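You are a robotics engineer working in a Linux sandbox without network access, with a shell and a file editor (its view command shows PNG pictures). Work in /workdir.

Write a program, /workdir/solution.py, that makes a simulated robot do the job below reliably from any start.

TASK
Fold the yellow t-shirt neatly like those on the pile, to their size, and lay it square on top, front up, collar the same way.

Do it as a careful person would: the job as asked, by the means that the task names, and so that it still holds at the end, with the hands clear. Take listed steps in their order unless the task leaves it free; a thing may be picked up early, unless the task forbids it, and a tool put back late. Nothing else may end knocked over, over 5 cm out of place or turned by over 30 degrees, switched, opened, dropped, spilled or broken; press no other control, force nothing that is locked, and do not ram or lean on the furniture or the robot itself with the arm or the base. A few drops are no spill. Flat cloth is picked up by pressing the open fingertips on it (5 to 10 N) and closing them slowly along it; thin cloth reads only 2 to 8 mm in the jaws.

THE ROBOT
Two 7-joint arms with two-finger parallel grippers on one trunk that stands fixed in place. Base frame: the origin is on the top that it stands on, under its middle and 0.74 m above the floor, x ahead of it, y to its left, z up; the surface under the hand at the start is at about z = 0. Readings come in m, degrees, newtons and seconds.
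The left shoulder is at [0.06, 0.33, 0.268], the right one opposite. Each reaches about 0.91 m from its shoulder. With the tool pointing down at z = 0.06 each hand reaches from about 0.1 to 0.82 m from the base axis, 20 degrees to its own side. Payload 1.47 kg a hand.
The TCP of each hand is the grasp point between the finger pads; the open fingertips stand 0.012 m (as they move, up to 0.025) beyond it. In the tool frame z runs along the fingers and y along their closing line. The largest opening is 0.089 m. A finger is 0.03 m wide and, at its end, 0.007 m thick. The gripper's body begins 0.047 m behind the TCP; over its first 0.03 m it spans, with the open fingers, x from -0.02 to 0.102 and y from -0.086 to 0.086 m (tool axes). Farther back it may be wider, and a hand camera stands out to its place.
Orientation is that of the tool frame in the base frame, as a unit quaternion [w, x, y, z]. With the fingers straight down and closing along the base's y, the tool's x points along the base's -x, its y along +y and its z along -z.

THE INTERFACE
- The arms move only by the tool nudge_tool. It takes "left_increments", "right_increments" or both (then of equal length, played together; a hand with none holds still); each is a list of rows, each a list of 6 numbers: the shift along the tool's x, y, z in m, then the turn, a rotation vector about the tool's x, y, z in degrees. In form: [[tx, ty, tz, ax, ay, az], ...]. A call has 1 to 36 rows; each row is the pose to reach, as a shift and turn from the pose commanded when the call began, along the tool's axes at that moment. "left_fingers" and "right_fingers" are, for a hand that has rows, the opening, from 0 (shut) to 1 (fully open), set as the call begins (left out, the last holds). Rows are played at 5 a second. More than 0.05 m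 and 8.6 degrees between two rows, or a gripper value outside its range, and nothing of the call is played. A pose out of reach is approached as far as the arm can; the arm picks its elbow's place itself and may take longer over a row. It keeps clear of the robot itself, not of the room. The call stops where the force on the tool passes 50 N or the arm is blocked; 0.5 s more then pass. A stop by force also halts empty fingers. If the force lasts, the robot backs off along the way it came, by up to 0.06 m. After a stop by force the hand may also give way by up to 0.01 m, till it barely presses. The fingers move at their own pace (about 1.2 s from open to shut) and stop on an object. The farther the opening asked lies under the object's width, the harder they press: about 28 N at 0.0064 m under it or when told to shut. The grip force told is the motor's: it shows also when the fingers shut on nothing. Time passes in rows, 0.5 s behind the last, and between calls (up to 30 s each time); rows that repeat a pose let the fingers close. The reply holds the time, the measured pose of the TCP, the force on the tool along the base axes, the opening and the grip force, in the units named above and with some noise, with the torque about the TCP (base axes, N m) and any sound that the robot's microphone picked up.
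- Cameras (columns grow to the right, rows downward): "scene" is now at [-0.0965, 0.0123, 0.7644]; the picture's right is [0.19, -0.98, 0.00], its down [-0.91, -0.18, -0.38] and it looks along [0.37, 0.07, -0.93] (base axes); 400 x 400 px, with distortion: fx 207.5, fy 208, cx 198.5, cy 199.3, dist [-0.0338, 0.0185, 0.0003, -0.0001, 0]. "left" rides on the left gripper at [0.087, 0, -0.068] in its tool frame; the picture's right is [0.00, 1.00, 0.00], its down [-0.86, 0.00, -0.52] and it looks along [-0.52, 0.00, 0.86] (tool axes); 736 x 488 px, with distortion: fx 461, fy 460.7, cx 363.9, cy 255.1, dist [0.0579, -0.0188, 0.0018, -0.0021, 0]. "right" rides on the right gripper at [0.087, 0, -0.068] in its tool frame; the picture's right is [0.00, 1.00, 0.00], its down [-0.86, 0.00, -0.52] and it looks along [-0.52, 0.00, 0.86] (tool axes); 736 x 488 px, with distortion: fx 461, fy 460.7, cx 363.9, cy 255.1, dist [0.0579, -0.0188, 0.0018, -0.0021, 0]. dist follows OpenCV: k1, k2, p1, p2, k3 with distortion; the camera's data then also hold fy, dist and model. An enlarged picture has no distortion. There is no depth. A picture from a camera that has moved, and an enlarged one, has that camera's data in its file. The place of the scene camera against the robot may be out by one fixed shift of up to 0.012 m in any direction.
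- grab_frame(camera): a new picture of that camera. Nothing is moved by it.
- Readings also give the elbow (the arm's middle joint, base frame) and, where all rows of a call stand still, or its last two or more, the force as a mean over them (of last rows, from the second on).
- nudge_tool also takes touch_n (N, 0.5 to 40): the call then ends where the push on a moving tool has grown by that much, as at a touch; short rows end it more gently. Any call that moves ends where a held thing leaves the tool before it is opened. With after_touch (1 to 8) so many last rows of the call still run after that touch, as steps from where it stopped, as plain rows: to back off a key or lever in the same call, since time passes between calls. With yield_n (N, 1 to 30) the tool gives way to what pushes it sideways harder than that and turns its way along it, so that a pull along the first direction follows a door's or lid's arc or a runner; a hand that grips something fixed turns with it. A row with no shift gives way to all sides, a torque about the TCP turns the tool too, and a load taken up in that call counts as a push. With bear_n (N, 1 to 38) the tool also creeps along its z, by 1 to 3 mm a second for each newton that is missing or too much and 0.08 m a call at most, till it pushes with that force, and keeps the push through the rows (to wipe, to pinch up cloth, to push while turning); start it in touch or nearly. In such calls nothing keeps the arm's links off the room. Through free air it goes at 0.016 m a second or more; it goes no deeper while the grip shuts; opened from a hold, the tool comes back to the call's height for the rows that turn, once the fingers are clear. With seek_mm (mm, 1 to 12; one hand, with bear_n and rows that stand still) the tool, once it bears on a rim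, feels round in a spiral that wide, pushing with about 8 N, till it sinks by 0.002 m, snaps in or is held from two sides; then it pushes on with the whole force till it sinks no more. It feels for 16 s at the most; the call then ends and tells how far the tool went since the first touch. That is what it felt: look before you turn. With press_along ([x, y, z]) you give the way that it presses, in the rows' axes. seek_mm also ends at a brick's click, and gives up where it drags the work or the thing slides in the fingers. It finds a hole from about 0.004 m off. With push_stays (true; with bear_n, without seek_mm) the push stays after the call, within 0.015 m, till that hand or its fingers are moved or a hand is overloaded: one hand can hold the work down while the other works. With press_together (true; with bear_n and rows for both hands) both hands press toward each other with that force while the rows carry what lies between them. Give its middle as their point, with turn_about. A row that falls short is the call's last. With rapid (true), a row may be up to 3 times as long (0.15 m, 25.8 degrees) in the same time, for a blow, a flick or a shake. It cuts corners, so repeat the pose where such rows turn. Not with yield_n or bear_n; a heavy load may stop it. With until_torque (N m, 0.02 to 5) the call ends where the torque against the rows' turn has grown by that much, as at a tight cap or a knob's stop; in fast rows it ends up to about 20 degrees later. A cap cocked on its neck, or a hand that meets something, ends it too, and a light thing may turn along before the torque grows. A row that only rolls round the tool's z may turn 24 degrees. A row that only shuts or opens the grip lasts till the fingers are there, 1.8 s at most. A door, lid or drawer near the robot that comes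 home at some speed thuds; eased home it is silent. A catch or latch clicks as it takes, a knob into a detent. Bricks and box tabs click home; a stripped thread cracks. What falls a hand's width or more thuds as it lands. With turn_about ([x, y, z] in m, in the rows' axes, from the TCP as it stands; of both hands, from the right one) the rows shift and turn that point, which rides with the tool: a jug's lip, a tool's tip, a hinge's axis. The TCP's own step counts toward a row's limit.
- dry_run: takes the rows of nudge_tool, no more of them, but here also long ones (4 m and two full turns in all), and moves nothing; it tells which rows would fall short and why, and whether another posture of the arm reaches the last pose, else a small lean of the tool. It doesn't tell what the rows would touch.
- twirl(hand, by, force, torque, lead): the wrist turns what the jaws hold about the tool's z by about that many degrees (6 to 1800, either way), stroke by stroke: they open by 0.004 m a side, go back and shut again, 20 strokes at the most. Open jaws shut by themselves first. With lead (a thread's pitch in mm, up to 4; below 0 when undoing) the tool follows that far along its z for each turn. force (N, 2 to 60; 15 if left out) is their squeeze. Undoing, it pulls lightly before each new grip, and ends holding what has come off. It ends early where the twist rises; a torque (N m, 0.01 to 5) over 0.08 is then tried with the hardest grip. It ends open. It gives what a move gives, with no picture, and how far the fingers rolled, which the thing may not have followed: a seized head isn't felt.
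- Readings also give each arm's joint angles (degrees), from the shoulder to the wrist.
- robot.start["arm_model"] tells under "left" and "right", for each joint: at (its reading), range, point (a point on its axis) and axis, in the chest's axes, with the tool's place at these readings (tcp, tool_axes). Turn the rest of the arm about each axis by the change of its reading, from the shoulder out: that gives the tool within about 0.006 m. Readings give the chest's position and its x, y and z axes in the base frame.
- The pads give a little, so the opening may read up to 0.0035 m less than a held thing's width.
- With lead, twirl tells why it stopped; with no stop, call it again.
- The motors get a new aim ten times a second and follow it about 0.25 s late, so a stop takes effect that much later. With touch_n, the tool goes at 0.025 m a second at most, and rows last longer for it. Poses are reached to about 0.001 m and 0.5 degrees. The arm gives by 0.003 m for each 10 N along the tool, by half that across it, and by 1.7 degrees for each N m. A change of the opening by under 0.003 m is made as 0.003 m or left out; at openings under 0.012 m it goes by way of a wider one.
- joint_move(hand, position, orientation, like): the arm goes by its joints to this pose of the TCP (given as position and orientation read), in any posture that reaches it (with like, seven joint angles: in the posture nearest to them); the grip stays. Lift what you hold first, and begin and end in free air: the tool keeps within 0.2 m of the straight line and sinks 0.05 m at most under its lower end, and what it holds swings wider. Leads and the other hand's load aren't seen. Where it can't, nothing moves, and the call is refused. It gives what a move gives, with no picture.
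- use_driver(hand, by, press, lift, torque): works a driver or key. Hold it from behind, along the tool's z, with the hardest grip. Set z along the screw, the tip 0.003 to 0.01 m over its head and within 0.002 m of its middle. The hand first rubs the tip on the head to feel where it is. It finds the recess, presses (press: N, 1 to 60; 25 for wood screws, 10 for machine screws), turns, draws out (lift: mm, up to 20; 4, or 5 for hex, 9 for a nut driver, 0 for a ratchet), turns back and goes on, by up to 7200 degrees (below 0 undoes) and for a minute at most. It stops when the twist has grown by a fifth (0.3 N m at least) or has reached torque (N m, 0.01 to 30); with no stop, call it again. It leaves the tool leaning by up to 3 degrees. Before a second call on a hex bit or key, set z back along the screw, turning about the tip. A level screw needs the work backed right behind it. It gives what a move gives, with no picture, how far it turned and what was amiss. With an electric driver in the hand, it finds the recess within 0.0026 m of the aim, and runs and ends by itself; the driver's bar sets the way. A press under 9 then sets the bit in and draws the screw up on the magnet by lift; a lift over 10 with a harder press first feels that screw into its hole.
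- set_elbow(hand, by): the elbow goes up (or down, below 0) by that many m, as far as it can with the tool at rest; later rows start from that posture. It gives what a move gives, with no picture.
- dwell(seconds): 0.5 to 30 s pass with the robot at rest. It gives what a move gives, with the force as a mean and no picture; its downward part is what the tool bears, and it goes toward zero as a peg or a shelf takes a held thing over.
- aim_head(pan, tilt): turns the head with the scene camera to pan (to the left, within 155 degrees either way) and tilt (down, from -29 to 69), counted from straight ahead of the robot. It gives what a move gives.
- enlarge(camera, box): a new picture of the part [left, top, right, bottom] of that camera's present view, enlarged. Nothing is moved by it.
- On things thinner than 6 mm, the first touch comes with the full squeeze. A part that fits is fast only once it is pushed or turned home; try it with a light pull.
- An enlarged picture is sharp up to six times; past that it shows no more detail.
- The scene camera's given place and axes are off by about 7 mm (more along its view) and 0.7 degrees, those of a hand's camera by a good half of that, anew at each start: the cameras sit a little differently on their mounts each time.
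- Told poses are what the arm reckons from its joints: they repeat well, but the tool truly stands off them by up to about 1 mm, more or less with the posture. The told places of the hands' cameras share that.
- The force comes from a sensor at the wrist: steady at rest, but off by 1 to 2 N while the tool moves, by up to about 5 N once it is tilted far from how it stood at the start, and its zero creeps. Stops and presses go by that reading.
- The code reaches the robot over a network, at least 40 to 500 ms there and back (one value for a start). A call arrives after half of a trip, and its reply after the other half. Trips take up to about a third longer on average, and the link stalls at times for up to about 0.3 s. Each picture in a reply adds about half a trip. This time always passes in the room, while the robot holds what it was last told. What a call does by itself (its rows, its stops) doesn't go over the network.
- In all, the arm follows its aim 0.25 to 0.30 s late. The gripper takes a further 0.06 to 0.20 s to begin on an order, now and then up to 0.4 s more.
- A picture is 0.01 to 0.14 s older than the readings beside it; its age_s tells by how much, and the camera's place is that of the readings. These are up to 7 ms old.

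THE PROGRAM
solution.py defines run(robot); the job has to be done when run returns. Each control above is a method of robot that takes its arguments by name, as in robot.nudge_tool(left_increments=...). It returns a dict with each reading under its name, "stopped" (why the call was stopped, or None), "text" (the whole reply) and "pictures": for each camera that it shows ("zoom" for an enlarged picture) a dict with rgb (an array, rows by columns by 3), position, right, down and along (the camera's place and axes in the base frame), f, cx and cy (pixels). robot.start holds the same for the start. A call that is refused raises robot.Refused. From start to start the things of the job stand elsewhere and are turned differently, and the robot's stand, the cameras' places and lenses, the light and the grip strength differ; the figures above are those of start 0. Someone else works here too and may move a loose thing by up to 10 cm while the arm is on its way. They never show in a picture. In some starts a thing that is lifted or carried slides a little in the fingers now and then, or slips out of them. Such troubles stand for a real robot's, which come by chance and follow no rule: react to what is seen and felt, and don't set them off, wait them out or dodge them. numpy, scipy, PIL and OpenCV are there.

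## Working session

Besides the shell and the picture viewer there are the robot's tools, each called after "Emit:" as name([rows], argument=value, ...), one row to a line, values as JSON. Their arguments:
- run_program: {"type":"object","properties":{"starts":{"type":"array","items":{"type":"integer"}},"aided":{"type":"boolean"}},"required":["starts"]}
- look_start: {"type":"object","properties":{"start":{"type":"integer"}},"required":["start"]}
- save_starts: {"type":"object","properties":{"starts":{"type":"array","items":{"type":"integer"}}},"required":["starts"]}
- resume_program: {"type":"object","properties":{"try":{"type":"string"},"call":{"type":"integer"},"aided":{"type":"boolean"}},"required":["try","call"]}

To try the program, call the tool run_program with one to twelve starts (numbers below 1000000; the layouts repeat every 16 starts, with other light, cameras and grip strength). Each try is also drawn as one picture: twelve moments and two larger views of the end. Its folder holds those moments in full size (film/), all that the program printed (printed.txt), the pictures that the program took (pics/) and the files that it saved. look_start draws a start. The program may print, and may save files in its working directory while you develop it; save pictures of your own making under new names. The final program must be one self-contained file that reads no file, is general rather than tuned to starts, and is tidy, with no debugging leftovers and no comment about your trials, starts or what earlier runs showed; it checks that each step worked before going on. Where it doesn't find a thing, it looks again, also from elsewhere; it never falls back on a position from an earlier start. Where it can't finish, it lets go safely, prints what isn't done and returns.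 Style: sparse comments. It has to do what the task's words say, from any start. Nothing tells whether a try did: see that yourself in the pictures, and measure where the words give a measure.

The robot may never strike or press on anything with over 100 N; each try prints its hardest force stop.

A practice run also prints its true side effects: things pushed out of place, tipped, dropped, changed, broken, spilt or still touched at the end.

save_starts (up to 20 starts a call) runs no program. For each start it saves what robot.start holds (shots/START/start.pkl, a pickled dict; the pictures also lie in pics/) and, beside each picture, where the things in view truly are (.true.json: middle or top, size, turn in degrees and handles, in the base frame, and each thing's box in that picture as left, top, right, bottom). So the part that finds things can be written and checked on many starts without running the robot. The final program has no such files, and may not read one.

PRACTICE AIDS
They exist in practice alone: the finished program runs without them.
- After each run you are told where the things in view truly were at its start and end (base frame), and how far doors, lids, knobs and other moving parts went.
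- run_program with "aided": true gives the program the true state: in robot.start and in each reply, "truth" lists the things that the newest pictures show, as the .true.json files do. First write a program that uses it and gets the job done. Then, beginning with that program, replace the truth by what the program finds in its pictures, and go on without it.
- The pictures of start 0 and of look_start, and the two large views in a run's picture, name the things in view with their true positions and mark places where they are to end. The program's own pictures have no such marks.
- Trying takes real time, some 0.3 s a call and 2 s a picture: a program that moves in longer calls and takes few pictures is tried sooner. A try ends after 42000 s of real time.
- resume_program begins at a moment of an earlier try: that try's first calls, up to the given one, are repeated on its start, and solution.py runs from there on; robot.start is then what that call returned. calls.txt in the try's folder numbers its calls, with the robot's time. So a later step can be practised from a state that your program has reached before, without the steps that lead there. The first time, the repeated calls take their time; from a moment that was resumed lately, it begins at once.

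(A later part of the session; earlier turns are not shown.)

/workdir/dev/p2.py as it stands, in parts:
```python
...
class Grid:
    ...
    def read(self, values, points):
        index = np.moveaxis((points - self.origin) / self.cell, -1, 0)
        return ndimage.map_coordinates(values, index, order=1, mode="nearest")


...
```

```bash
cd /workdir/dev; cat p2.py p3.py
```

```text
def project(camera, points):
    turn = np.array([camera["right"], camera["down"], camera["along"]])
    x, y, z = np.moveaxis((points - np.asarray(camera["position"])) @ turn.T, -1, 0)
    x, y = x / np.maximum(z, 1e-3), y / np.maximum(z, 1e-3)
    if camera.get("dist") is not None:
        k1, k2, p1, p2, k3 = camera["dist"]
        r2 = np.minimum(x * x + y * y, 3.0)
        scale = 1 + k1 * r2 + k2 * r2 ** 2 + k3 * r2 ** 3
        x, y = (x * scale + 2 * p1 * x * y + p2 * (r2 + 2 * x * x),
                y * scale + p1 * (r2 + 2 * y * y) + 2 * p2 * x * y)
    return np.stack([camera["f"] * x + camera["cx"], camera.get("fy", camera["f"]) * y + camera["cy"]], -1)


def corrected(camera, fix):
    turn = Rotation.from_rotvec(fix[3:])
    return {**camera, "position": camera["position"] + fix[:3],
            **{name: turn.apply(camera[name]) for name in ("right", "down", "along")}}


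def sample(picture, points):
    uv = project(picture, points).astype(np.float32)
    return cv2.remap(picture["rgb"], uv[..., 0], uv[..., 1], cv2.INTER_LINEAR)


def tint(rgb):
    """Logarithms of red over green, blue over green, and green."""
    log = np.log(cv2.GaussianBlur(rgb.astype(np.float32), (0, 0), 0.7) + 4)
    return np.stack([log[..., 0] - log[..., 1], log[..., 2] - log[..., 1], log[..., 1]], -1)


def disc(radius):
    return cv2.getStructuringElement(cv2.MORPH_ELLIPSE, (2 * radius + 1,) * 2)


def opened(mask, radius):
    return cv2.morphologyEx(mask.astype(np.uint8), cv2.MORPH_OPEN, disc(radius)) > 0


def closed(mask, radius):
    return cv2.morphologyEx(mask.astype(np.uint8), cv2.MORPH_CLOSE, disc(radius)) > 0


def largest(mask):
    labels, count = ndimage.label(mask)
    return labels == 1 + np.argmax(np.bincount(labels.ravel())[1:]) if count else mask


class Grid:
    """A square raster on the table: rows run along x, columns along y."""

    def __init__(self, centre, half, cell):
        self.cell = cell
        self.origin = np.asarray(centre, float) - half
        self.size = int(round(2 * half / cell))
        self.xy = self.origin + cell * np.moveaxis(np.indices((self.size,) * 2), 0, -1)

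    def draw(self, polygon):
        mask = np.zeros((self.size,) * 2, np.uint8)
        corners = np.round((polygon - self.origin)[:, ::-1] / self.cell * 16).astype(np.int32)
        return cv2.fillPoly(mask, [corners], 1, shift=4) > 0

    def outline(self, mask):
        contours, _ = cv2.findContours(mask.astype(np.uint8), cv2.RETR_EXTERNAL, cv2.CHAIN_APPROX_NONE)
        return self.origin + self.cell * max(contours, key=len)[:, 0, ::-1]

    def read(self, values, points):
        index = np.moveaxis((points - self.origin) / self.cell, -1, 0)
        return ndimage.map_coordinates(values, index, order=1, mode="nearest")


def find_table(picture):
    """The table top's corners and its tint."""
    grid = Grid((0.25, 0.0), 1.0, 0.005)
    colour = tint(sample(picture, joined(grid.xy, 0)))
    wood = np.median(colour[np.all(abs(grid.xy - (0.32, 0)) < (0.2, 0.3), -1)], 0)
    smooth = cv2.GaussianBlur(colour, (0, 0), 1.0)
    edge = np.sqrt(sum(np.sum(g ** 2, -1) for g in np.gradient(smooth, axis=(0, 1))))
    top = largest(opened(np.all(abs(colour - wood) < (0.08, 0.1, 0.45), -1) & (edge < 0.025), 3))
    centre, size, turn = cv2.minAreaRect(grid.xy[top].astype(np.float32))
    return cv2.boxPoints((centre, (size[0] + 0.015, size[1] + 0.015), turn)).astype(float), wood


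def find_tips(picture, pose):
    """Where an edge of the shut fingertips is, where the picture shows it, and how well it matches."""
    across, along = np.meshgrid(0.0005 * np.arange(-120, 121), 0.0005 * np.arange(-150, 91))
    points = pose[:3] + joined([-0.007], across, along) @ axes(pose)
    light = sample(picture, points).max(-1).astype(np.float32)
    dark = -np.clip(light / max(np.percentile(light, 70), 1), 0.35, 0.7)
    y, z = across[90:166, 80:161], along[90:166, 80:161]
    shape = (abs(y) < 0.006) & (z < 0) | (abs(y) < 0.013) & (z < -0.0125)
    score = cv2.matchTemplate(dark.astype(np.float32), shape.astype(np.float32), cv2.TM_CCOEFF_NORMED)
    row, column = np.unravel_index(np.argmax(score), score.shape)
    return points[150, 120], points[row + 60, column + 40], score.max()


def camera_fix(sightings):
    """The shift and turn of the scene camera that explain where the fingertips were seen."""
    def errors(fix):
        misses = [(project(corrected(picture, fix), true) - project(picture, seen)) / picture["f"] / 0.0015
                  for picture, true, seen in sightings]
        return np.concatenate([*misses, fix[:3] / 0.008, fix[3:] / 0.012])
    return optimize.least_squares(errors, np.zeros(6), x_scale=0.01, loss="soft_l1").x


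PILE_TOP = 0.042
LENGTH = 0.435          # of the shirt, from its neck to its hem
HULL = 0.162            # from the neck down to the hull of the printed boat
SAIL_SLANT = 10.0       # the larger sail stands to one side of the mast
# Half of the flat shirt's outline: across from its middle line, and down from its neck.
HALF_SHIRT = np.array([(0.054, 0), (0.13, 0.04), (0.215, 0.085), (0.185, 0.175), (0.157, 0.18), (0.157, LENGTH)])
SHIRT = np.vstack([HALF_SHIRT, HALF_SHIRT[::-1] * (-1, 1)])
STRIP = np.array([(0.054, 0), (0.09, 0.02), (0.09, LENGTH), (-0.09, LENGTH), (-0.09, 0.02), (-0.054, 0)])
SQUARE = np.array([(1, 1), (1, -1), (-1, -1), (-1, 1)])
BOTH = np.array([1, -1])


class Frame:
    """Places on a shirt: across to the left of its collar's direction, and down from its neck."""

    def __init__(self, neck, heading):
        self.neck, self.heading = np.asarray(neck, float), np.asarray(heading, float)
        self.up = unit(heading)
        self.across = left_of(self.up)

    def __getitem__(self, index):
        return Frame(self.neck[index], self.heading[index])

    def at(self, across, down):
        return self.neck + np.asarray(across)[..., None] * self.across - np.asarray(down)[..., None] * self.up

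    def local(self, points):
        return dot(points - self.neck, self.across), dot(self.neck - points, self.up)


class Pile(Frame):
    def __init__(self, neck, heading, width, length):
        super().__init__(neck, heading)
        self.width, self.length = width, length
        self.corners = self.at(SQUARE[:, 0] * width / 2, (1 + SQUARE[:, 1]) * length / 2)


def yellow(colour):
    return (colour[..., 1] < -0.28) & (colour[..., 0] > -0.1)


def blue(colour):
    return (colour[..., 1] > 0.35) & (colour[..., 0] < -0.25) & (colour[..., 1] + 0.35 * colour[..., 0] > 0.2)


def red(colour):
    return colour[..., 0] > 0.4


def white(colour):
    return (colour[..., 1] > 0.05) & (colour[..., 2] > 0.05) & (colour[..., 0] > -0.22)


def bare(colour):
    return np.all(abs(colour - (0, 0, -0.2)) < (0.08, 0.1, 0.45), -1)


def find_boat(grid, colour, mask):
    """The rough frame of a shirt whose print shows, or None."""
    hull = largest(opened(red(colour) & mask, 1))
    if hull.sum() * grid.cell ** 2 < 4e-4:
        return None
    middle = grid.xy[hull].mean(0)
    sails = opened(white(colour) & mask & (norm(grid.xy - middle) < 0.08), 1)
    if sails.sum() * grid.cell ** 2 < 6e-4:
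        return None
    heading = angle(grid.xy[sails].mean(0) - middle) + SAIL_SLANT
    return Frame(middle + HULL * unit(heading), heading)


class Cloth:
    """The yellow shirt as seen from above."""

    def __init__(self, grid, mask, boat=None):
        self.grid, self.mask, self.boat = grid, mask, boat
        self.points = grid.xy[mask]
        self.outline = grid.outline(mask)
        self.centre = self.points.mean(0)
        self.distance = grid.cell * (ndimage.distance_transform_edt(~mask) - ndimage.distance_transform_edt(mask))

    def inward(self, point, reach=0.03):
        way = self.points[norm(self.points - point) < reach].mean(0) - point
        return way / norm(way)

    def farthest(self, way):
        return self.outline[np.argmax(self.outline @ way)]

    def ends(self):
        rim = self.outline[::2]
        return rim[list(np.unravel_index(np.argmax(norm(rim[:, None] - rim)), (len(rim),) * 2))]

    def gaps(self, points):
        """How far the points lie outside the outline; negative inside."""
        return self.grid.read(self.distance, points)

    def reach(self, starts, way):
        """How far the cloth goes on from each start."""
        steps = np.arange(0, 0.5, 0.001)
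        return steps[np.argmax(self.gaps(starts[..., None, :] + steps[:, None] * way) > 0, -1)]

    def edge(self, starts, way, inset=0):
        return starts + (self.reach(starts, way) - inset)[..., None] * way

    def sides(self, frame, downs):
        """How far it reaches to the left and to the right of the frame's middle line."""
        return np.array([self.reach(frame.at(0, downs), side * frame.across) for side in BOTH])

    def fit(self, guess, shape):
        """The frame near the guess in which the shape lies best on the outline."""
        rim = np.concatenate(np.linspace(shape, np.roll(shape, -1, 0), 6, endpoint=False)).T
        fits = [optimize.least_squares(lambda x: self.gaps(Frame(x[:2], x[2]).at(*rim)),
                                       [*(guess.at(0, HULL) + HULL * unit(heading)), heading],
                                       loss="soft_l1", f_scale=0.005, x_scale=(0.01, 0.01, 3))
                for heading in guess.heading + np.array([0, -12, 12])]
        x = min(fits, key=lambda fit: fit.cost).x
        return Frame(x[:2], x[2])

    def squared(self, guess, shape, downs):
        """The frame midway between the sides, with its neck at the collar's end."""
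        frame = self.fit(guess, shape)
        left, right = self.sides(frame, downs)
        slope, shift = stats.siegelslopes((left - right) / 2, downs)
        frame = Frame(frame.at(shift, 0), frame.heading - np.degrees(slope))
        across, down = frame.local(self.outline)
        collar = [down[abs(across - 0.05 * side) < 0.03].min(initial=1) for side in BOTH]
        return Frame(frame.at(0, np.mean(collar)), frame.heading)

    def off_middle(self, frame):
        return frame.local(self.boat.at(0, HULL))[0] if self.boat else 0.0

    def as_flat(self, guess):
        """Its frame as a spread shirt, and how far it is from lying flat: under 1 is good."""
        downs = np.linspace(0.23, 0.38, 7)
        frame = self.squared(guess, SHIRT, downs)
        lengths = [self.reach(frame.at(0.09 * BOTH, 0.2), way * frame.up) for way in BOTH]
        flaws = [(self.sides(frame, downs) - 0.157) / 0.022, (lengths[0] - 0.175) / 0.025, (lengths[1] + 0.2 - LENGTH) / 0.03,
                 self.off_middle(frame) / 0.016]
        return frame, np.array([np.max(np.abs(flaw)) for flaw in flaws])

    def as_strip(self, guess, width):
        """Its frame with the sides tucked under, and how far it is from a neat strip: under 1 is good."""
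        downs = np.linspace(0.06, 0.39, 12)
        frame = self.squared(guess, STRIP, downs)
        sides = self.sides(frame, downs)
        across, down = frame.local(self.outline)
        flaws = [(sides.sum(0).mean() - width) / 0.035, (abs(across).max() - sides.mean()) / 0.025, (down.max() - LENGTH) / 0.03,
                 self.off_middle(frame) / 0.022]
        return frame, np.abs(flaws)


class Eyes:
    """Finds the pile and the shirt."""

    def __init__(self, arms, wood):
        self.arms, self.wood = arms, wood
        self.fix = np.zeros(6)
        self.scene = None

    def grab(self):
        return corrected(self.arms.call("grab_frame", camera="scene")["pictures"]["scene"], self.fix)

    def look(self):
        self.scene = self.grab()

    def zoom(self, points):
        uv = project(self.scene, points)
        limit = np.array(self.scene["rgb"].shape[1::-1]) - 1
        half = np.clip(np.ptp(uv, axis=0).max() / 2, 33, limit.min() / 2)
        middle = np.clip((uv.min(0) + uv.max(0)) / 2, half, limit - half)
        box = [int(v) for v in (*(middle - half), *(middle + half))]
        return corrected(self.arms.call("enlarge", camera="scene", box=box)["pictures"]["zoom"], self.fix)

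    def colours(self, picture, grid, z):
        return tint(sample(picture, joined(grid.xy, z))) - self.wood

    def patch(self, test, z):
        """The largest patch on the table that passes the test, on a coarse raster."""
        grid = Grid(self.arms.table.mean(0), 0.8, 0.005)
        return grid, largest(closed(opened(test(self.colours(self.scene, grid, z)) & grid.draw(self.arms.table), 1), 4))

    def close_up(self, test, z):
        """A fine raster round that patch, and its colours."""
        coarse, patch = self.patch(test, z)
        if patch.sum() * coarse.cell ** 2 < 0.008:
            raise Trouble(f"the {test.__name__} shirt is not in sight")
        low, high = coarse.xy[patch].min(0) - 0.04, coarse.xy[patch].max(0) + 0.04
        grid = Grid((low + high) / 2, max(high - low) / 2, 0.0015)
        hull = coarse.outline(cv2.dilate(patch.astype(np.uint8), disc(8)))
        return grid, self.colours(self.zoom(joined(hull, z)), grid, z)

    def vacated(self, test, z):
        """The area of that patch where a new picture shows the bare table."""
        grid, patch = self.patch(test, z)
        return opened(patch & bare(self.colours(self.grab(), grid, z)), 2).sum() * grid.cell ** 2

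    def pile(self):
        grid, colour = self.close_up(blue, PILE_TOP - 0.006)
        top = ndimage.binary_fill_holes(largest(opened(blue(colour), 2)))
        boat = find_boat(grid, colour, cv2.erode(top.astype(np.uint8), disc(10)) > 0)
        if not boat:
            raise Trouble("the front of the pile's top shirt is hidden")
        rim = grid.outline(top)

        def box(heading):
            across, down = Frame((0, 0), heading).local(rim)
            return np.percentile(across, [4, 96]) + (-0.006, 0.006), np.percentile(down, [0.5, 96]) + (-0.005, 0.005)

        heading = min(boat.heading + np.arange(-15, 15, 0.5), key=lambda h: np.prod(np.ptp(box(h), axis=1)))
        across, down = box(heading)
        return Pile(Frame((0, 0), heading).at(across.mean(), down[0]), wrap(heading), np.ptp(across), np.ptp(down))

    def cloth(self, z=0.006):
        grid, colour = self.close_up(yellow, z)
        plain = opened(yellow(colour) & grid.draw(self.arms.table), 1)
        printed = closed(plain, 20) & (red(colour) | blue(colour) | white(colour))
        mask = ndimage.binary_fill_holes(largest(closed(plain | opened(printed, 2), 3)))
        return Cloth(grid, mask, find_boat(grid, colour, mask))

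    def carved(self, cloth, hand):
        """Takes away what the hand's camera shows to be bare table, so that raised folds do not widen the outline."""
        rgb = sample(self.arms.call("grab_frame", camera=hand)["pictures"][hand], joined(cloth.grid.xy, 0.004))
        colour, lit = tint(rgb), rgb.max(-1) > 50
        if (lit & ~cloth.mask).sum() < 1000:
            return cloth
        colour -= np.median(colour[lit & ~cloth.mask], 0)
        table = lit & np.all(abs(colour - (0, 0, -0.25)) < (0.12, 0.2, 0.5), -1)
        table = cv2.erode(largest(opened(table, 2)).astype(np.uint8), disc(2)) > 0
        return Cloth(cloth.grid, largest(opened(cloth.mask & ~table, 2)))


# A line is [x, y, z of the middle between the fingertips, turn, width].
# At a turn of 0 the left hand is straight to the left of the right one.

def line_between(left, right, z):
    return joined((left + right) / 2, z, wrap(angle(left - right) - 90), norm(left - right))


def tips_of(line):
    half = line[..., 4:] / 2 * unit(line[..., 3] + 90)
    return {hand: joined(line[..., :2] + SIDE[hand] * half, line[..., 2]) for hand in HANDS}


def lines_along(frame, facing, width, path):
    """Lines across the frame at each (down, z). With a facing of 1, the left hand is on the frame's left."""
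    return [joined(frame.at(0, down), z, wrap(frame.heading + 90 * (facing - 1)), width) for down, z in path]


def within_twist(hand, tips, heading):
    way = azimuth(hand, tips)
    return way + np.clip(heading - way, -MAX_TWIST, MAX_TWIST)


def cramp(hand, tips):
    """How much too near the robot the fingertips are for the elbow to stay in front."""
    own, other, post = (norm(tips[..., :2] - at) for at in (BASE[hand], BASE[hand] * (1, -1), 0))
    return (0.02 * over(own - 0.6) + 0.25 * over(0.31 - own) + over(0.27 - own)
            + 0.1 * over(0.32 - other) + over(0.26 - other) + 0.1 * over(0.22 - post))


def grips(table, lines, skew=0):
    """The four ways to pinch at the first line, and what each costs on all lines.

    A way is each hand's heading against the line's turn. With no skew, the jaws close across the line.
    """
    offsets, cost = {}, 0
    for k, line in enumerate(lines):
        line, poses, down = line[..., None, :], {}, k in (0, len(lines) - 1)
        for (hand, tips), flips in zip(tips_of(line).items(), ([0, 0, 180, 180], [0, 180, 0, 180])):
            if k == 0:
                way = azimuth(hand, tips) - line[..., 3]
                offsets[hand] = way + wrap(90 + skew + np.array(flips) - way)
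            heading = offsets[hand] + line[..., 3]
            pose = poses[hand] = upright(hand, tips, within_twist(hand, tips, heading))
            lean, uneven = norm(pose[..., 4:]), abs(dot(pose[..., 4:], left_of(unit(heading))))
            cost = cost + cramp(hand, tips) + 1e-4 * lean + 1e-3 * over(lean - (12 if k == 0 else 30)) + 5e-5 * over(abs(heading - azimuth(hand, tips)) - 130)
            cost = cost + (3e-4 + 1.5e-3 * down) * abs(pose[..., 3] - heading) + 1e-3 * down * uneven
        turn = abs(line[..., 3])
        cost = cost + faults(table, poses).sum(-1) + 2e-4 * over(turn - 60) + 3e-3 * over(turn - 90)
    return offsets, cost


def least_cost(table, *lines, skew=0):
    return grips(table, lines, skew)[1].min(-1)


def crowding(table, pile, points):
    """How far cloth at these points would come too near the table's edge, the pile or the robot."""
    posts = np.array([BASE["left"], BASE["right"], (0.02, 0)])
    rooms = np.min([inside(table, points), -inside(pile.corners, points) - 0.01,
                    np.minimum(points[..., 0] - 0.04, norm(points[..., None, :] - posts).min(-1) - 0.07)], -1)
    return np.tensordot((2, 4, 2), over(0.012 - rooms), 1) + 0.15 * over(0.05 - rooms.min(0))


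def placements(table, pile, footprint):
    """Frames in which the footprint (across, down) fits on the table, and their crowding."""
    rim = np.concatenate(np.linspace(footprint, np.roll(footprint, -1, 0), 3, endpoint=False))
    points = np.concatenate([rim, (rim[::3] + footprint.mean(0)) / 2, [footprint.mean(0)]])
    x, y, heading = np.mgrid[0.06:0.8:0.02, -0.6:0.61:0.02, -180:180:10].reshape(3, -1)
    frames = Frame(joined(x[:, None], y), heading)
    frames = frames[inside(table, frames.neck) > 0]
    cost = crowding(table, pile, frames[:, None].at(*points.T))
    best = np.argsort(cost)[:max(np.sum(cost < 0.02), 2500)]
    return frames[best], cost[best]


class Lay:
    """A way to lay held cloth down: the hands' path as (down, z), and the frames in which it may be run.

    A frame's neck is where the hands end, and its heading is the way they travel.
    The sequel tells what each frame will cost in the next step.
    """

    def __init__(self, table, path, width, frames, costs, sequel=None, skew=0):
        self.table, self.path, self.width, self.sequel, self.skew = table, path, width, sequel, skew
        self.frames, self.costs = frames, costs

    def best(self, facing, start=None):
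        """The cheapest plan with this facing, from a pinch at the start line if there is one."""
        keep = np.flatnonzero(abs(wrap(self.frames.heading + 90 * (facing - 1))) <= 110)[:4000]
        if not len(keep):
            return None
        lines = lines_along(self.frames[keep], facing, self.width, [self.path[k] for k in (0, len(self.path) // 2, -1)])
        start = lines[0] if start is None else start
        offsets, cost = grips(self.table, [start, (start + lines[0]) / 2, *lines], self.skew)
        shift = lines[0] - start
        cost = cost + (self.costs[keep] + 0.01 * norm(shift[:, :2]) + 3e-5 * abs(shift[:, 3]))[:, None]
        short = np.argsort(cost.min(-1))[:1200]
        keep, cost = keep[short], cost[short]
        if self.sequel:
            cost = cost + self.sequel(self.frames[keep])[:, None]
        row, way = np.unravel_index(np.argmin(cost), cost.shape)
        return Plan(cost[row, way], start, {hand: offsets[hand][..., way] for hand in HANDS}, self.frames[keep[row]], facing)

    def plan(self, spots, lead):
        """The best plan to pinch at two spots. The side of them to which lead points goes ahead."""
        starts = [line_between(*ends, 0) for ends in (spots, spots[::-1])]
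        plans = [self.best(np.sign(dot(lead, unit(start[3]))), start) for start in starts if abs(start[3]) <= 120]
        if not any(plans):
            raise Trouble("the hands cannot lay the cloth from there")
        return min(filter(None, plans), key=lambda plan: plan.cost)


class Plan:
    """Where the hands pinch and how they are turned, and the frame in which they then lay the cloth."""

    def __init__(self, cost, line, offsets, frame, facing):
        self.cost, self.line, self.offsets, self.frame, self.facing = cost, line, offsets, frame, facing

    def lines(self, width, path):
        return lines_along(self.frame, self.facing, width, path)
```

```bash
cd /workdir/dev; cat p4.py p5.py
```

```text
class Worker:
    """What the hands do with cloth, whatever the step."""

    def __init__(self, robot):
        table, wood = find_table(robot.start["pictures"]["scene"])
        self.arms = Arms(robot, table)
        self.eyes = Eyes(self.arms, wood)
        self.held = {}
        self.refuge = None

    @property
    def table(self):
        return self.arms.table

    def go(self, goals, **options):
        self.check_arrival(goals, self.arms.move(goals, **options))

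    def check_arrival(self, goals, stopped):
        miss = max(norm(self.arms.pose(hand)[:3] - way[-1][:3]) for hand, way in goals.items())
        if miss > 0.02:
            raise Trouble(f"a hand fell short by {miss:.2f} m: {stopped}")

    def travel(self, poses):
        """Moves the empty hands one after the other, first the one that has room."""
        def blocked(hand):
            return faults(self.table, {**self.arms.poses(), hand: poses[hand]})[-1]

        for hand in sorted(poses, key=blocked):
            if norm((self.arms.pose(hand) - poses[hand]) * (1, 1, 1, 1e-3, 1e-3, 1e-3)) > 0.005:
                self.check_arrival({hand: [poses[hand]]}, self.arms.travel(hand, poses[hand]))

    def park(self, opening=None):
        """Takes the hands up and out of the camera's way."""
        lifted, parked = {}, {}
        for hand, pose in self.arms.poses().items():
            ways = -SIDE[hand] * np.arange(0, 60, 5)
            spots = BASE[hand] + 0.34 * unit(ways)
            best = np.argmax(np.minimum(inside(self.table, spots), 0.15))
            pose[2] = max(pose[2], 0.15)
            lifted[hand] = [pose]
            parked[hand] = joined(spots[best], 0.33, np.clip(pose[3], ways[best] - 90, ways[best] + 90), 0, 0)
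        self.arms.move(lifted, opening=opening)
        self.travel(parked)

    def set_up(self):
        """Finds the table, and the scene camera's true place from where it sees the fingertips."""
        self.arms.call("aim_head", pan=0, tilt=60)
        self.park(opening=0)
        self.eyes.look()
        eye, middle, sightings = self.eyes.scene["position"][:2], self.table.mean(0), []
        for x, y in ((0.46, 0.28), (0.24, 0.13), (0.42, 0.12)):
            goals = {}
            for hand in HANDS:
                spots = np.linspace((x, SIDE[hand] * y), middle, 20)
                spot = spots[np.argmax(np.minimum(inside(self.table, spots), 0.16))]
                goals[hand] = [joined(spot, 0.14, angle(spot - eye), *(-25 * unit(angle(spot - eye))))]
            self.arms.move(goals)
            for pose in self.arms.poses().values():
                picture = self.eyes.zoom(pose[None, :3])
                *points, match = find_tips(picture, pose)
                if match > 0.85:
                    sightings.append((picture, *points))
            if len(sightings) >= 4:
                break
        self.eyes.fix = camera_fix(sightings)
        self.park(opening=OPEN)
        self.eyes.look()
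        self.arms.table, self.eyes.wood = find_table(self.eyes.scene)

    def look_behind(self, cloth):
        """Looks back at the cloth from its far side with a hand's camera."""
        way = angle(cloth.centre - self.eyes.scene["position"][:2])
        views = [(hand, upright(hand, joined(cloth.centre + 0.12 * unit(way + turn), 0.27), way + turn), turn)
                 for hand in HANDS for turn in (0, -30, 30)]
        hand, pose, _ = min(views, key=lambda v: faults(self.table, {v[0]: v[1]}).sum() + 1e-4 * abs(v[2])
                            + 1e-3 * norm(v[1][4:]) + 0.01 * norm(v[1][:2] - BASE[v[0]]))
        self.travel({hand: pose})
        return self.eyes.carved(cloth, hand)

    def check_unmoved(self, test, z):
        if self.eyes.vacated(test, z) > 0.002:
            raise Trouble(f"the {test.__name__} shirt has moved")

    def press_and_shut(self, hands, force):
        for _ in range(4):
            self.arms.stay(hands, 4, bear_n=force)
            if min(self.arms.force(hand)[2] for hand in hands) > 0.6 * force:
                break
        for _ in range(3):
            self.arms.stay(hands, 1, 0, bear_n=force)
            if max(map(self.arms.width, hands)) < 0.01:
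                break

    def pinch(self, plan, z, opening, least, force=6, bends=(0, 0), retry=(0, 0)):
        """Presses the open fingertips on the cloth and shuts them, again where they hold less than the least."""
        arms = self.arms
        ways = {hand: joined(tips[:2], z + np.linspace(0.11, 0, 4), plan.offsets[hand] + plan.line[3] + bend, 0, 0)
                for (hand, tips), bend in zip(tips_of(plan.line).items(), bends)}
        ways = eased(self.table, ways, {}, True)
        low = {hand: way[-1] for hand, way in ways.items()}
        self.travel({hand: way[0] for hand, way in ways.items()})
        self.go({hand: [low[hand]] for hand in HANDS}, opening=opening, level=True, step=0.02)
        self.check_unmoved(yellow, 0.006)
        self.press_and_shut(HANDS, force)
        thin = [hand for hand in HANDS if arms.width(hand) < least]
        if thin:
            arms.stay(thin, 1, opening + 0.005, bear_n=2)
            arms.move({hand: [low[hand] + (0, 0, 0.01, 0, 0, 0), low[hand] + (*retry, 0, 0, 0, 0)] for hand in thin}, step=0.02)
            self.press_and_shut(thin, force + 2)
        self.held = {hand: pose[3] - self.line()[3] for hand, pose in arms.poses().items()}
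        self.refuge = self.line()
        self.check_hold()

    def line(self):
        left, right = self.arms.poses().values()
        return line_between(left[:2], right[:2], (left[2] + right[2]) / 2)

    def check_hold(self):
        if any(self.arms.width(hand) < 0.001 for hand in self.held):
            raise Trouble("the cloth is not in the fingers")

    def through(self, lines, leans=None):
        """The hands' goals for taking the held cloth through the lines. The hands turn with them."""
        leans = np.zeros((len(lines), 2)) if leans is None else leans
        keys = np.vstack([joined(self.line(), 0, 0), np.hstack([lines, leans])])
        keys = np.concatenate([np.linspace(a, b, 2 + int(abs(b[3] - a[3]) / 6.4))[1:] for a, b in zip(keys, keys[1:])])
        return {hand: list(joined(tips, within_twist(hand, tips, self.held[hand] + keys[:, 3]), *keys[:, 5:].T))
                for hand, tips in tips_of(keys[:, :5]).items()}

    def carry(self, lines, leans=None, step=0.035):
        self.go(self.through(lines, leans), step=step)
        self.check_hold()

    def lift(self, toward, line):
        """Peels the held cloth off the table toward a point, and takes it to the line."""
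        now = self.line()
        self.carry([joined(toward, line[2], *now[3:]), joined(line[:4], now[4])])

    def tauten(self, force, most, step):
        """Draws the hands apart till the cloth pulls with that force. Returns their distance."""
        apart = most / 2 * unit(self.line()[3] + 90)
        self.arms.move({hand: [pose + (*(SIDE[hand] * apart), 0, 0, 0, 0)] for hand, pose in self.arms.poses().items()},
                       step=step, touch_n=force)
        self.check_hold()
        return self.line()[4]

    def let_go(self, away=(0, 0, 0), opening=0.05):
        self.held = {}
        self.arms.stay(HANDS, 1, opening)
        if np.any(away):
            self.arms.move({hand: [pose + (*away, 0, 0, 0)] for hand, pose in self.arms.poses().items()}, step=0.012)
        self.park()

    def put_down(self):
        """After a trouble, lowers what is held where it came from, and takes the hands clear."""
        if self.held and self.line()[2] > 0.08:
            now = self.line()
            self.arms.move(self.through([joined(self.refuge[:2], z, self.refuge[3], now[4]) for z in (now[2], 0.06)]))
        self.let_go()


HALF = 0.088            # of the folded width
FOLD = 0.226            # from the neck down to the cross fold
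HANG = 0.395            # of the shirt below the hands, held by its hem or shoulders
TUCK_BITE, STACK_BITE = 0.04, 0.06      # the jaws' opening before they pinch
PANEL = 2 * HALF - TUCK_BITE / 2 + 0.02
TUCK_PULL, HEM_PULL = 4, 2
PACKET_TOP = 0.07

# The hands' paths as they lay the cloth: how far they have still to go, and their height.
CUFFS_PATH = [(0.26, 0.35), (0.27, 0.285), (0.13, 0.215), (0.02, 0.13), (0, 0.02)]
FLAT_PATH = [(HANG + 0.035, HANG + 0.065), (HANG + 0.04, HANG + 0.015), (HANG - 0.02, HANG - 0.03), (0.04, 0.035), (0, 0.018)]
TUCK_PATH = [(PANEL - 0.18, PANEL + 0.19), (PANEL - 0.058, PANEL + 0.065), (PANEL + 0.03, PANEL - 0.005),
             (PANEL - 0.03, PANEL - 0.025), (0.04, 0.04), (0, 0.014)]
DROP = FOLD - STACK_BITE / 2
STACK_PATH = [(DROP - 0.01, PILE_TOP + DROP + 0.06), (DROP + 0.01, PILE_TOP + DROP + 0.01), (DROP - 0.04, PILE_TOP + DROP - 0.025),
              (0.03, PILE_TOP + 0.038), (0, PILE_TOP + 0.018)]


class Job(Worker):
    """The steps of the job. Each returns the frame in which it has left the shirt."""

    pile = None

    def stack_lay(self):
        return Lay(self.table, STACK_PATH, 0.14, Frame([self.pile.at(0, DROP + 0.005)], [self.pile.heading + 180]), np.zeros(1))

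    def tuck_lays(self):
        """The lays for a shirt held along its left and along its right side."""
        room = placements(self.table, self.pile, np.array([(0.225, -0.025), (0.225, 0.21), (-0.225, 0.21), (-0.225, -0.025)]))
        stack = self.stack_lay()

        def stacking(frames, side):
            ends = frames.at(0, 0), frames.at(0, stack.width)
            return np.min([least_cost(self.table, line_between(*ends[::order], 0),
                                      *lines_along(stack.frames, -order * side, stack.width, STACK_PATH[::2]))
                           for order in BOTH], 0)

        return {side: Lay(self.table, TUCK_PATH, 0.37, *room, lambda frames, side=side: stacking(frames, side)) for side in BOTH}

    def spread(self, cloth):
        """Lifts a heap by its two farthest ends, which are the sleeves as a rule, and draws it out."""
        cloth = self.look_behind(cloth)
        ends = cloth.ends()
        inward = np.array([cloth.inward(end) for end in ends])

        def hem_pinch(frames):
            corners = frames.at(0.125, 0.19), frames.at(-0.125, 0.19)
            return np.min([least_cost(self.table, line_between(*corners[::order], 0), skew=90) for order in BOTH], 0)

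        room = placements(self.table, self.pile, np.array([(0.21, -0.03), (0.15, 0.26), (-0.15, 0.26), (-0.21, -0.03)]))
        plan = Lay(self.table, CUFFS_PATH, 0.41, *room, hem_pinch).plan(ends + 0.015 * inward, self.pile.up)
        bends = [np.clip(wrap(angle(inward[np.argmin(norm(ends - tips[:2]))]) - plan.line[3] - 90, 180), -25, 25)
                 for tips in tips_of(plan.line).values()]
        self.pinch(plan, 0.012, 0.03, 0.0025, bends=bends)
        self.held = plan.offsets
        self.lift(plan.line[:2], plan.lines(plan.line[4], CUFFS_PATH)[0])
        width = self.tauten(2.5, 0.52 - plan.line[4], 0.045)
        self.carry(plan.lines(width - 0.01, CUFFS_PATH))
        self.let_go()
        return Frame(plan.frame.at(0, 0.22 - LENGTH), plan.frame.heading)

    def lay_flat(self, spots, lead, toward, by_hem):
        """Hangs the shirt by its hem or its shoulders and lays it out where its sides can be tucked under."""
        def shirt(frames):
            return Frame(frames.at(0, HANG if by_hem else HANG - LENGTH), frames.heading + 180 * by_hem)

        tucks = [(side, lay.best(facing)) for side, lay in self.tuck_lays().items() for facing in BOTH]

        def tucking(frames):
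            costs = []
            for side, tuck in tucks:
                if tuck:
                    edge = Frame(shirt(frames).at(side * HALF, 0.225), shirt(frames).heading + 90 * side)
                    start, first = lines_along(edge, tuck.facing, 0.37, [(0, 0)])[0], tuck.lines(0.37, TUCK_PATH)[0]
                    costs.append(tuck.cost + least_cost(self.table, start, (start + first) / 2, first))
            return np.min(costs, 0)

        footprint = SHIRT + (0, 0.04) * (SHIRT[:, 1:] == LENGTH) + (0, HANG - LENGTH)
        if by_hem:
            footprint = (0, HANG) - SHIRT + (0, 0.035) * (SHIRT[:, 1:] == 0)
        room = placements(self.table, self.pile, footprint)
        plan = Lay(self.table, FLAT_PATH, norm(spots[0] - spots[1]), *room, tucking, skew=90).plan(spots, lead)
        inward = toward - spots.mean(0)
        self.pinch(plan, 0.012, 0.04, 0.0032, retry=0.008 * inward / norm(inward))
        self.lift(toward, plan.lines(plan.line[4], FLAT_PATH)[0])
        width = self.tauten(HEM_PULL, 0.05, 0.004) - 0.004 if HEM_PULL else plan.line[4]
        self.carry(plan.lines(width, FLAT_PATH), step=0.025)
        self.let_go()
        return shirt(plan.frame)

    def by_hem(self, cloth, frame):
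        corners = np.array([cloth.farthest(0.7 * side * frame.across - frame.up) for side in BOTH])
        hem = Frame(corners.mean(0), angle(corners[0] - corners[1]) - 90)
        spots = cloth.edge(hem.at(BOTH * (norm(corners[0] - corners[1]) / 2 - 0.032), -0.08), -hem.up, 0.028)
        return self.lay_flat(spots, -hem.up, hem.at(0, -0.15), True)

    def by_shoulders(self, cloth, frame, turn_over=False):
        spots = cloth.edge(frame.at(0.1 * BOTH, 0.15), frame.up, 0.022)
        return self.lay_flat(spots, -frame.up if turn_over else frame.up, frame.at(0, 0.17), False)

    def tuck(self, cloth, frame):
        """Hangs the shirt along one side fold, and lays it down in an S so that both sides end underneath."""
        choices = []
        for side, lay in self.tuck_lays().items():
            spots = np.array([cloth.edge(frame.at(side * HALF, 0.2), way * frame.up, 0.026) for way in BOTH])
            try:
                choices.append((lay.plan(spots, side * frame.across), side, frame.local(spots.mean(0))[1]))
            except Trouble:
                continue
        if not choices:
            raise Trouble("the hands cannot tuck the sides under from there")
        plan, side, middle = min(choices, key=lambda choice: choice[0].cost)
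        self.pinch(plan, 0.012, TUCK_BITE, 0.0032)
        self.lift(plan.line[:2] - 0.15 * side * frame.across, plan.lines(plan.line[4], TUCK_PATH)[0])
        width = self.tauten(TUCK_PULL, 0.04, 0.003)
        self.carry(plan.lines(width, TUCK_PATH), np.outer([0, 0, 0, 0, 20, 30], -plan.frame.up), step=0.02)
        self.let_go(away=(*(0.04 * plan.frame.up), 0.006), opening=0.025)
        return Frame(plan.frame.at(-side * middle, HALF - TUCK_BITE / 2), plan.frame.heading - 90 * side)

    def stack(self, cloth, frame):
        """Lifts the strip at its middle, so that it folds in half, and lays it on the pile."""
        rims = np.array([cloth.edge(frame.at(0, FOLD), side * frame.across) for side in BOTH])
        inset = min(0.022, (norm(rims[0] - rims[1]) - 0.13) / 2)
        plan = self.stack_lay().plan(rims - np.outer(BOTH, inset * frame.across), -frame.up)
        self.pinch(plan, 0.016, STACK_BITE, 0.006, force=8)
        lines = plan.lines(self.line()[4] + 0.002, STACK_PATH)
        self.lift(plan.line[:2], lines[0])
        self.arms.stay(HANDS, 3)
        self.check_unmoved(blue, PILE_TOP - 0.006)
        self.carry(lines, np.outer([0, 0, 0, 20, 25], -plan.frame.up), step=0.02)
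        self.let_go(away=(*(0.045 * plan.frame.up), 0.008), opening=0.032)
        return self.pile

    def look(self):
        """Finds the pile and the shirt, turning the head where they are not in sight."""
        for pan in (25, -25, 0):
            self.eyes.look()
            try:
                self.pile = self.eyes.pile()
                return self.eyes.cloth()
            except Trouble as trouble:
                missing = trouble
                self.arms.call("aim_head", pan=pan, tilt=60)
        raise missing

    def next_step(self, cloth, last, frame):
        """Chooses a step from how the shirt lies and from the last step. Returns it and its arguments."""
        if last == self.spread:
            return self.by_hem, cloth, frame
        if cloth.boat:
            strip, flaws = cloth.as_strip(cloth.boat, self.pile.width)
            if flaws.max() < 1:
                return self.stack, cloth, strip
        if cloth.boat or frame:
            frame, flaws = cloth.as_flat(cloth.boat or frame)
            if flaws.max() < 1:
                return (self.tuck, cloth, frame) if cloth.boat else (self.by_shoulders, cloth, frame, True)
            if last == self.by_hem:
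                return self.by_shoulders, cloth, frame
            if last == self.by_shoulders:
                return self.by_hem, cloth, frame
        return self.spread, cloth
```

```bash
cd /workdir/dev; cat dbg.py e8.py
```

```text
import time, json, pickle, traceback
_LOG = open("log.txt", "w"); _T0 = time.time(); CALLS = []; DATA = {"looks": [], "calls": CALLS}
np.set_printoptions(precision=3, suppress=True, linewidth=200)
def log(*a):
    print(*a, file=_LOG, flush=True)
def show(arms, tag):
    s = arms.state
    log("%s t=%.1f real=%.0f %s" % (tag, s["time_s"], time.time() - _T0, (s["stopped"] or "")[:130]))
    for h in HANDS:
        p = arms.pose(h)
        log("   %s %.3f %.3f %.3f h%.0f l(%.0f,%.0f) F%s w%.4f g%.0f q%s sw%.2f ex%.2f" % (h[0], *p, s[h + "_force"], s[h + "_width"], s[h + "_grip_force"], [int(q) for q in s[h + "_joint angles"]], arms.swivel(h), s[h + "_elbow"][0]))
def truth(state):
    return {t["name"].replace("folded ", "").split()[0]: t for t in state.get("truth", [])}
STARTS = {(257,192):0,(288,33):1,(373,3):2,(288,-124):3,(245,-19):4,(357,56):5,(294,-147):6,(196,-92):7,(304,-205):8,(211,-178):9,(281,13):10,(306,-14):11,(267,-53):12,(208,156):13,(288,-153):14,(291,259):15}
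def which(state):
    c = truth(state)["yellow"]["centre"]
    return min(STARTS.items(), key=lambda kv: abs(kv[0][0] - c[0] * 1000) + abs(kv[0][1] - c[1] * 1000))[1]
_call, _play = Arms.call, Arms.play
def call(self, name, **args):
    reply = _call(self, name, **args)
    self.n = getattr(self, "n", 0) + 1
    if "truth" in reply and reply["truth"]: self.truth = truth(reply)
    if "left_position" in reply: CALLS.append((name, args, {k: v for k, v in reply.items() if k not in ("pictures", "truth")}))
    if name in ("set_elbow", "joint_move"): show(self, "#%d %s %s" % (self.n, name, args["hand"]))
    if name == "nudge_tool":
        show(self, "#%d %s rows=%d" % (self.n, {k: round(v, 2) for k, v in args.items() if not k.endswith("increments")}, len(args.get("left_increments") or args.get("right_increments"))))
    return reply
def play(self, paths, opening=None, **options):
    count = len(next(iter(paths.values())))
    f = faults(self.table, {h: paths[h] if h in paths else np.tile(self.pose(h), (count, 1)) for h in HANDS})
    if f.max() > 0.006: log("   FAULTS", f.max(0), {h[0]: p[np.argmax(f.max(1))].round(2).tolist() for h, p in paths.items()})
    out = _play(self, paths, opening, **options)
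    for h, p in paths.items():
        e = self.pose(h) - p[-1]
        if "touch_n" not in options and (norm(e[:3]) > 0.005 or norm(e[3:]) > 3): log("   SHORT", h, e, " | ".join(x for x in self.state.get("text", "").split("\n") if not x.startswith(("left_", "right_", "time", "chest", "head", "truth")))[:400])
    return out
Arms.call, Arms.play = call, play
def keep(w, tag, picture=None, cloth=None, **more):
    Y = getattr(w.arms, "truth", {}).get("yellow")
    log("==", tag, "call", w.arms.n, Y, more)
    DATA["looks"].append(dict(tag=tag, picture=picture, truth=getattr(w.arms, "truth", None), fix=w.eyes.fix, wood=w.eyes.wood, table=w.table, scene=w.eyes.scene, outline=None if cloth is None else cloth.outline, **more))
    pickle.dump(DATA, open("data.pkl", "wb"))
_zoom = Eyes.zoom
def zoom(self, points):
    self.last = _zoom(self, points)
    return self.last
Eyes.zoom = zoom
def snap(w, tag="hang"):
    P = np.array([w.arms.pose(h)[:3] for h in HANDS]); m = P.mean(0)
    pts = np.vstack([joined(m[:2] + 0.2 * SQUARE, 0), P + (0, 0, 0.03)])
    keep(w, tag, w.eyes.zoom(pts))


TAGS = {"spread": "cuffs laid", "by_hem": "hem laid", "by_shoulders": "shoulders laid", "tuck": "strip"}
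def see(w, last, frame):
    name = last and last.__name__
    if GHOST and last:
        g = Grid(frame.at(0, 0.2), 0.4, 0.0015)
        shape = {"spread": np.array([(.21, .19), (.15, .435), (-.15, .435), (-.21, .19)]), "tuck": STRIP}.get(name, SHIRT)
        return Cloth(g, g.draw(frame.at(*shape.T)), frame)
    cloth = w.look()
    keep(w, TAGS.get(name, "start"), w.eyes.last, cloth, pile=(w.pile.neck, w.pile.heading, w.pile.width, w.pile.length), frame=None if frame is None else (frame.neck, frame.heading))
    if cloth.boat and last: log("FLAWS flat", cloth.as_flat(cloth.boat)[1], "strip", cloth.as_strip(cloth.boat, w.pile.width)[1])
    return cloth
def end(w):
    if GHOST: return
    P = w.pile
    w.eyes.look()
    keep(w, "end", w.eyes.zoom(joined(P.at(0, 0.11) + 0.17 * SQUARE, 0.05)), pile=(P.neck, P.heading, P.width, P.length))
_plan = Lay.plan
def plan(self, spots, lead):
    t = time.process_time(); p = _plan(self, spots, lead)
    log("PLAN cost %.3f" % p.cost, p.line, {h: int(o) for h, o in p.offsets.items()}, p.frame.neck, p.frame.heading, p.facing, "crowd %.3f" % self.costs[np.argmin(norm(self.frames.neck - p.frame.neck) + abs(self.frames.heading - p.frame.heading))], "cpu %.1f" % (time.process_time() - t))
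    return p
Lay.plan = plan
def check_unmoved(self, test, z):
    if not GHOST: log("VACATED", test.__name__, "%.4f" % self.eyes.vacated(test, z))
Worker.check_unmoved = check_unmoved
_tauten = Worker.tauten
def tauten(self, force, most, step):
    a = self.line()[4]; f = self.arms.force("right") - self.arms.force("left")
    b = _tauten(self, force, most, step)
    log("TAUT asked %.1f from %.3f to %.3f pull %.1f" % (force, a, b, dot((self.arms.force("right") - self.arms.force("left") - f)[:2], unit(self.line()[3] + 90)) / 2))
    if not GHOST: snap(self, "hang")
    return b
Worker.tauten = tauten


#       hem pull, tuck pull, panel extra, forced shoulders
VAR = {0: (2, 4, .02, 0), 1: (0, 2.5, .02, 0), 3: (2, 6, .02, 1), 6: (0, 4, .026, 0), 7: (2, 2.5, .02, 0), 8: (2, 4, .02, 0),
       9: (0, 6, .02, 0), 10: (2, 4, .026, 0), 11: (0, 4, .02, 0), 12: (2, 2.5, .014, 0), 13: (0, 4, .02, 1), 15: (2, 6, .026, 0)}

def run(robot):
    global HEM_PULL, TUCK_PULL, PANEL, TUCK_PATH
    n = which(robot.start)
    HEM_PULL, TUCK_PULL, extra, forced = VAR.get(n, (2, 4, .02, 0))
    PANEL = 2 * HALF - TUCK_BITE / 2 + extra
    TUCK_PATH = [(PANEL - 0.18, PANEL + 0.19), (PANEL - 0.058, PANEL + 0.065), (PANEL + 0.03, PANEL - 0.005),
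                 (PANEL - 0.03, PANEL - 0.025), (0.04, 0.04), (0, 0.014)]
    w = Job(robot)
    log("layout", n, VAR.get(n))
    try:
        w.set_up()
        last = frame = None
        for k in range(6):
            cloth = see(w, last, frame)
            step, *args = w.next_step(cloth, last, frame)
            if last == w.tuck and cloth.boat: step, args = w.stack, (cloth, cloth.as_strip(cloth.boat, 0.189)[0])
            if forced and step == w.tuck: step, forced = w.by_shoulders, 0
            if k >= 3 and step not in (w.tuck, w.stack): break
            log("STEP", step.__name__)
            last, frame = step, step(*args)
            DATA.setdefault('frames', []).append((step.__name__, frame.neck, frame.heading))
            if last == w.stack: end(w); break
        print("done")
    except Exception as e:
        log(traceback.format_exc()); print("failed", e)
        if not GHOST:
            w.put_down(); w.eyes.look(); keep(w, "failed", w.eyes.scene)
    finally:
        pickle.dump(DATA, open("data.pkl", "wb"))
```

```bash
cd /workdir/dev; (cat p1.py p2.py p3.py p4.py p5.py dbg.py e8.py; echo "GHOST = False") > ../solution.py; python3 -c "import ast;ast.parse(open('../solution.py').read())"
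```

```text
(no output)
```

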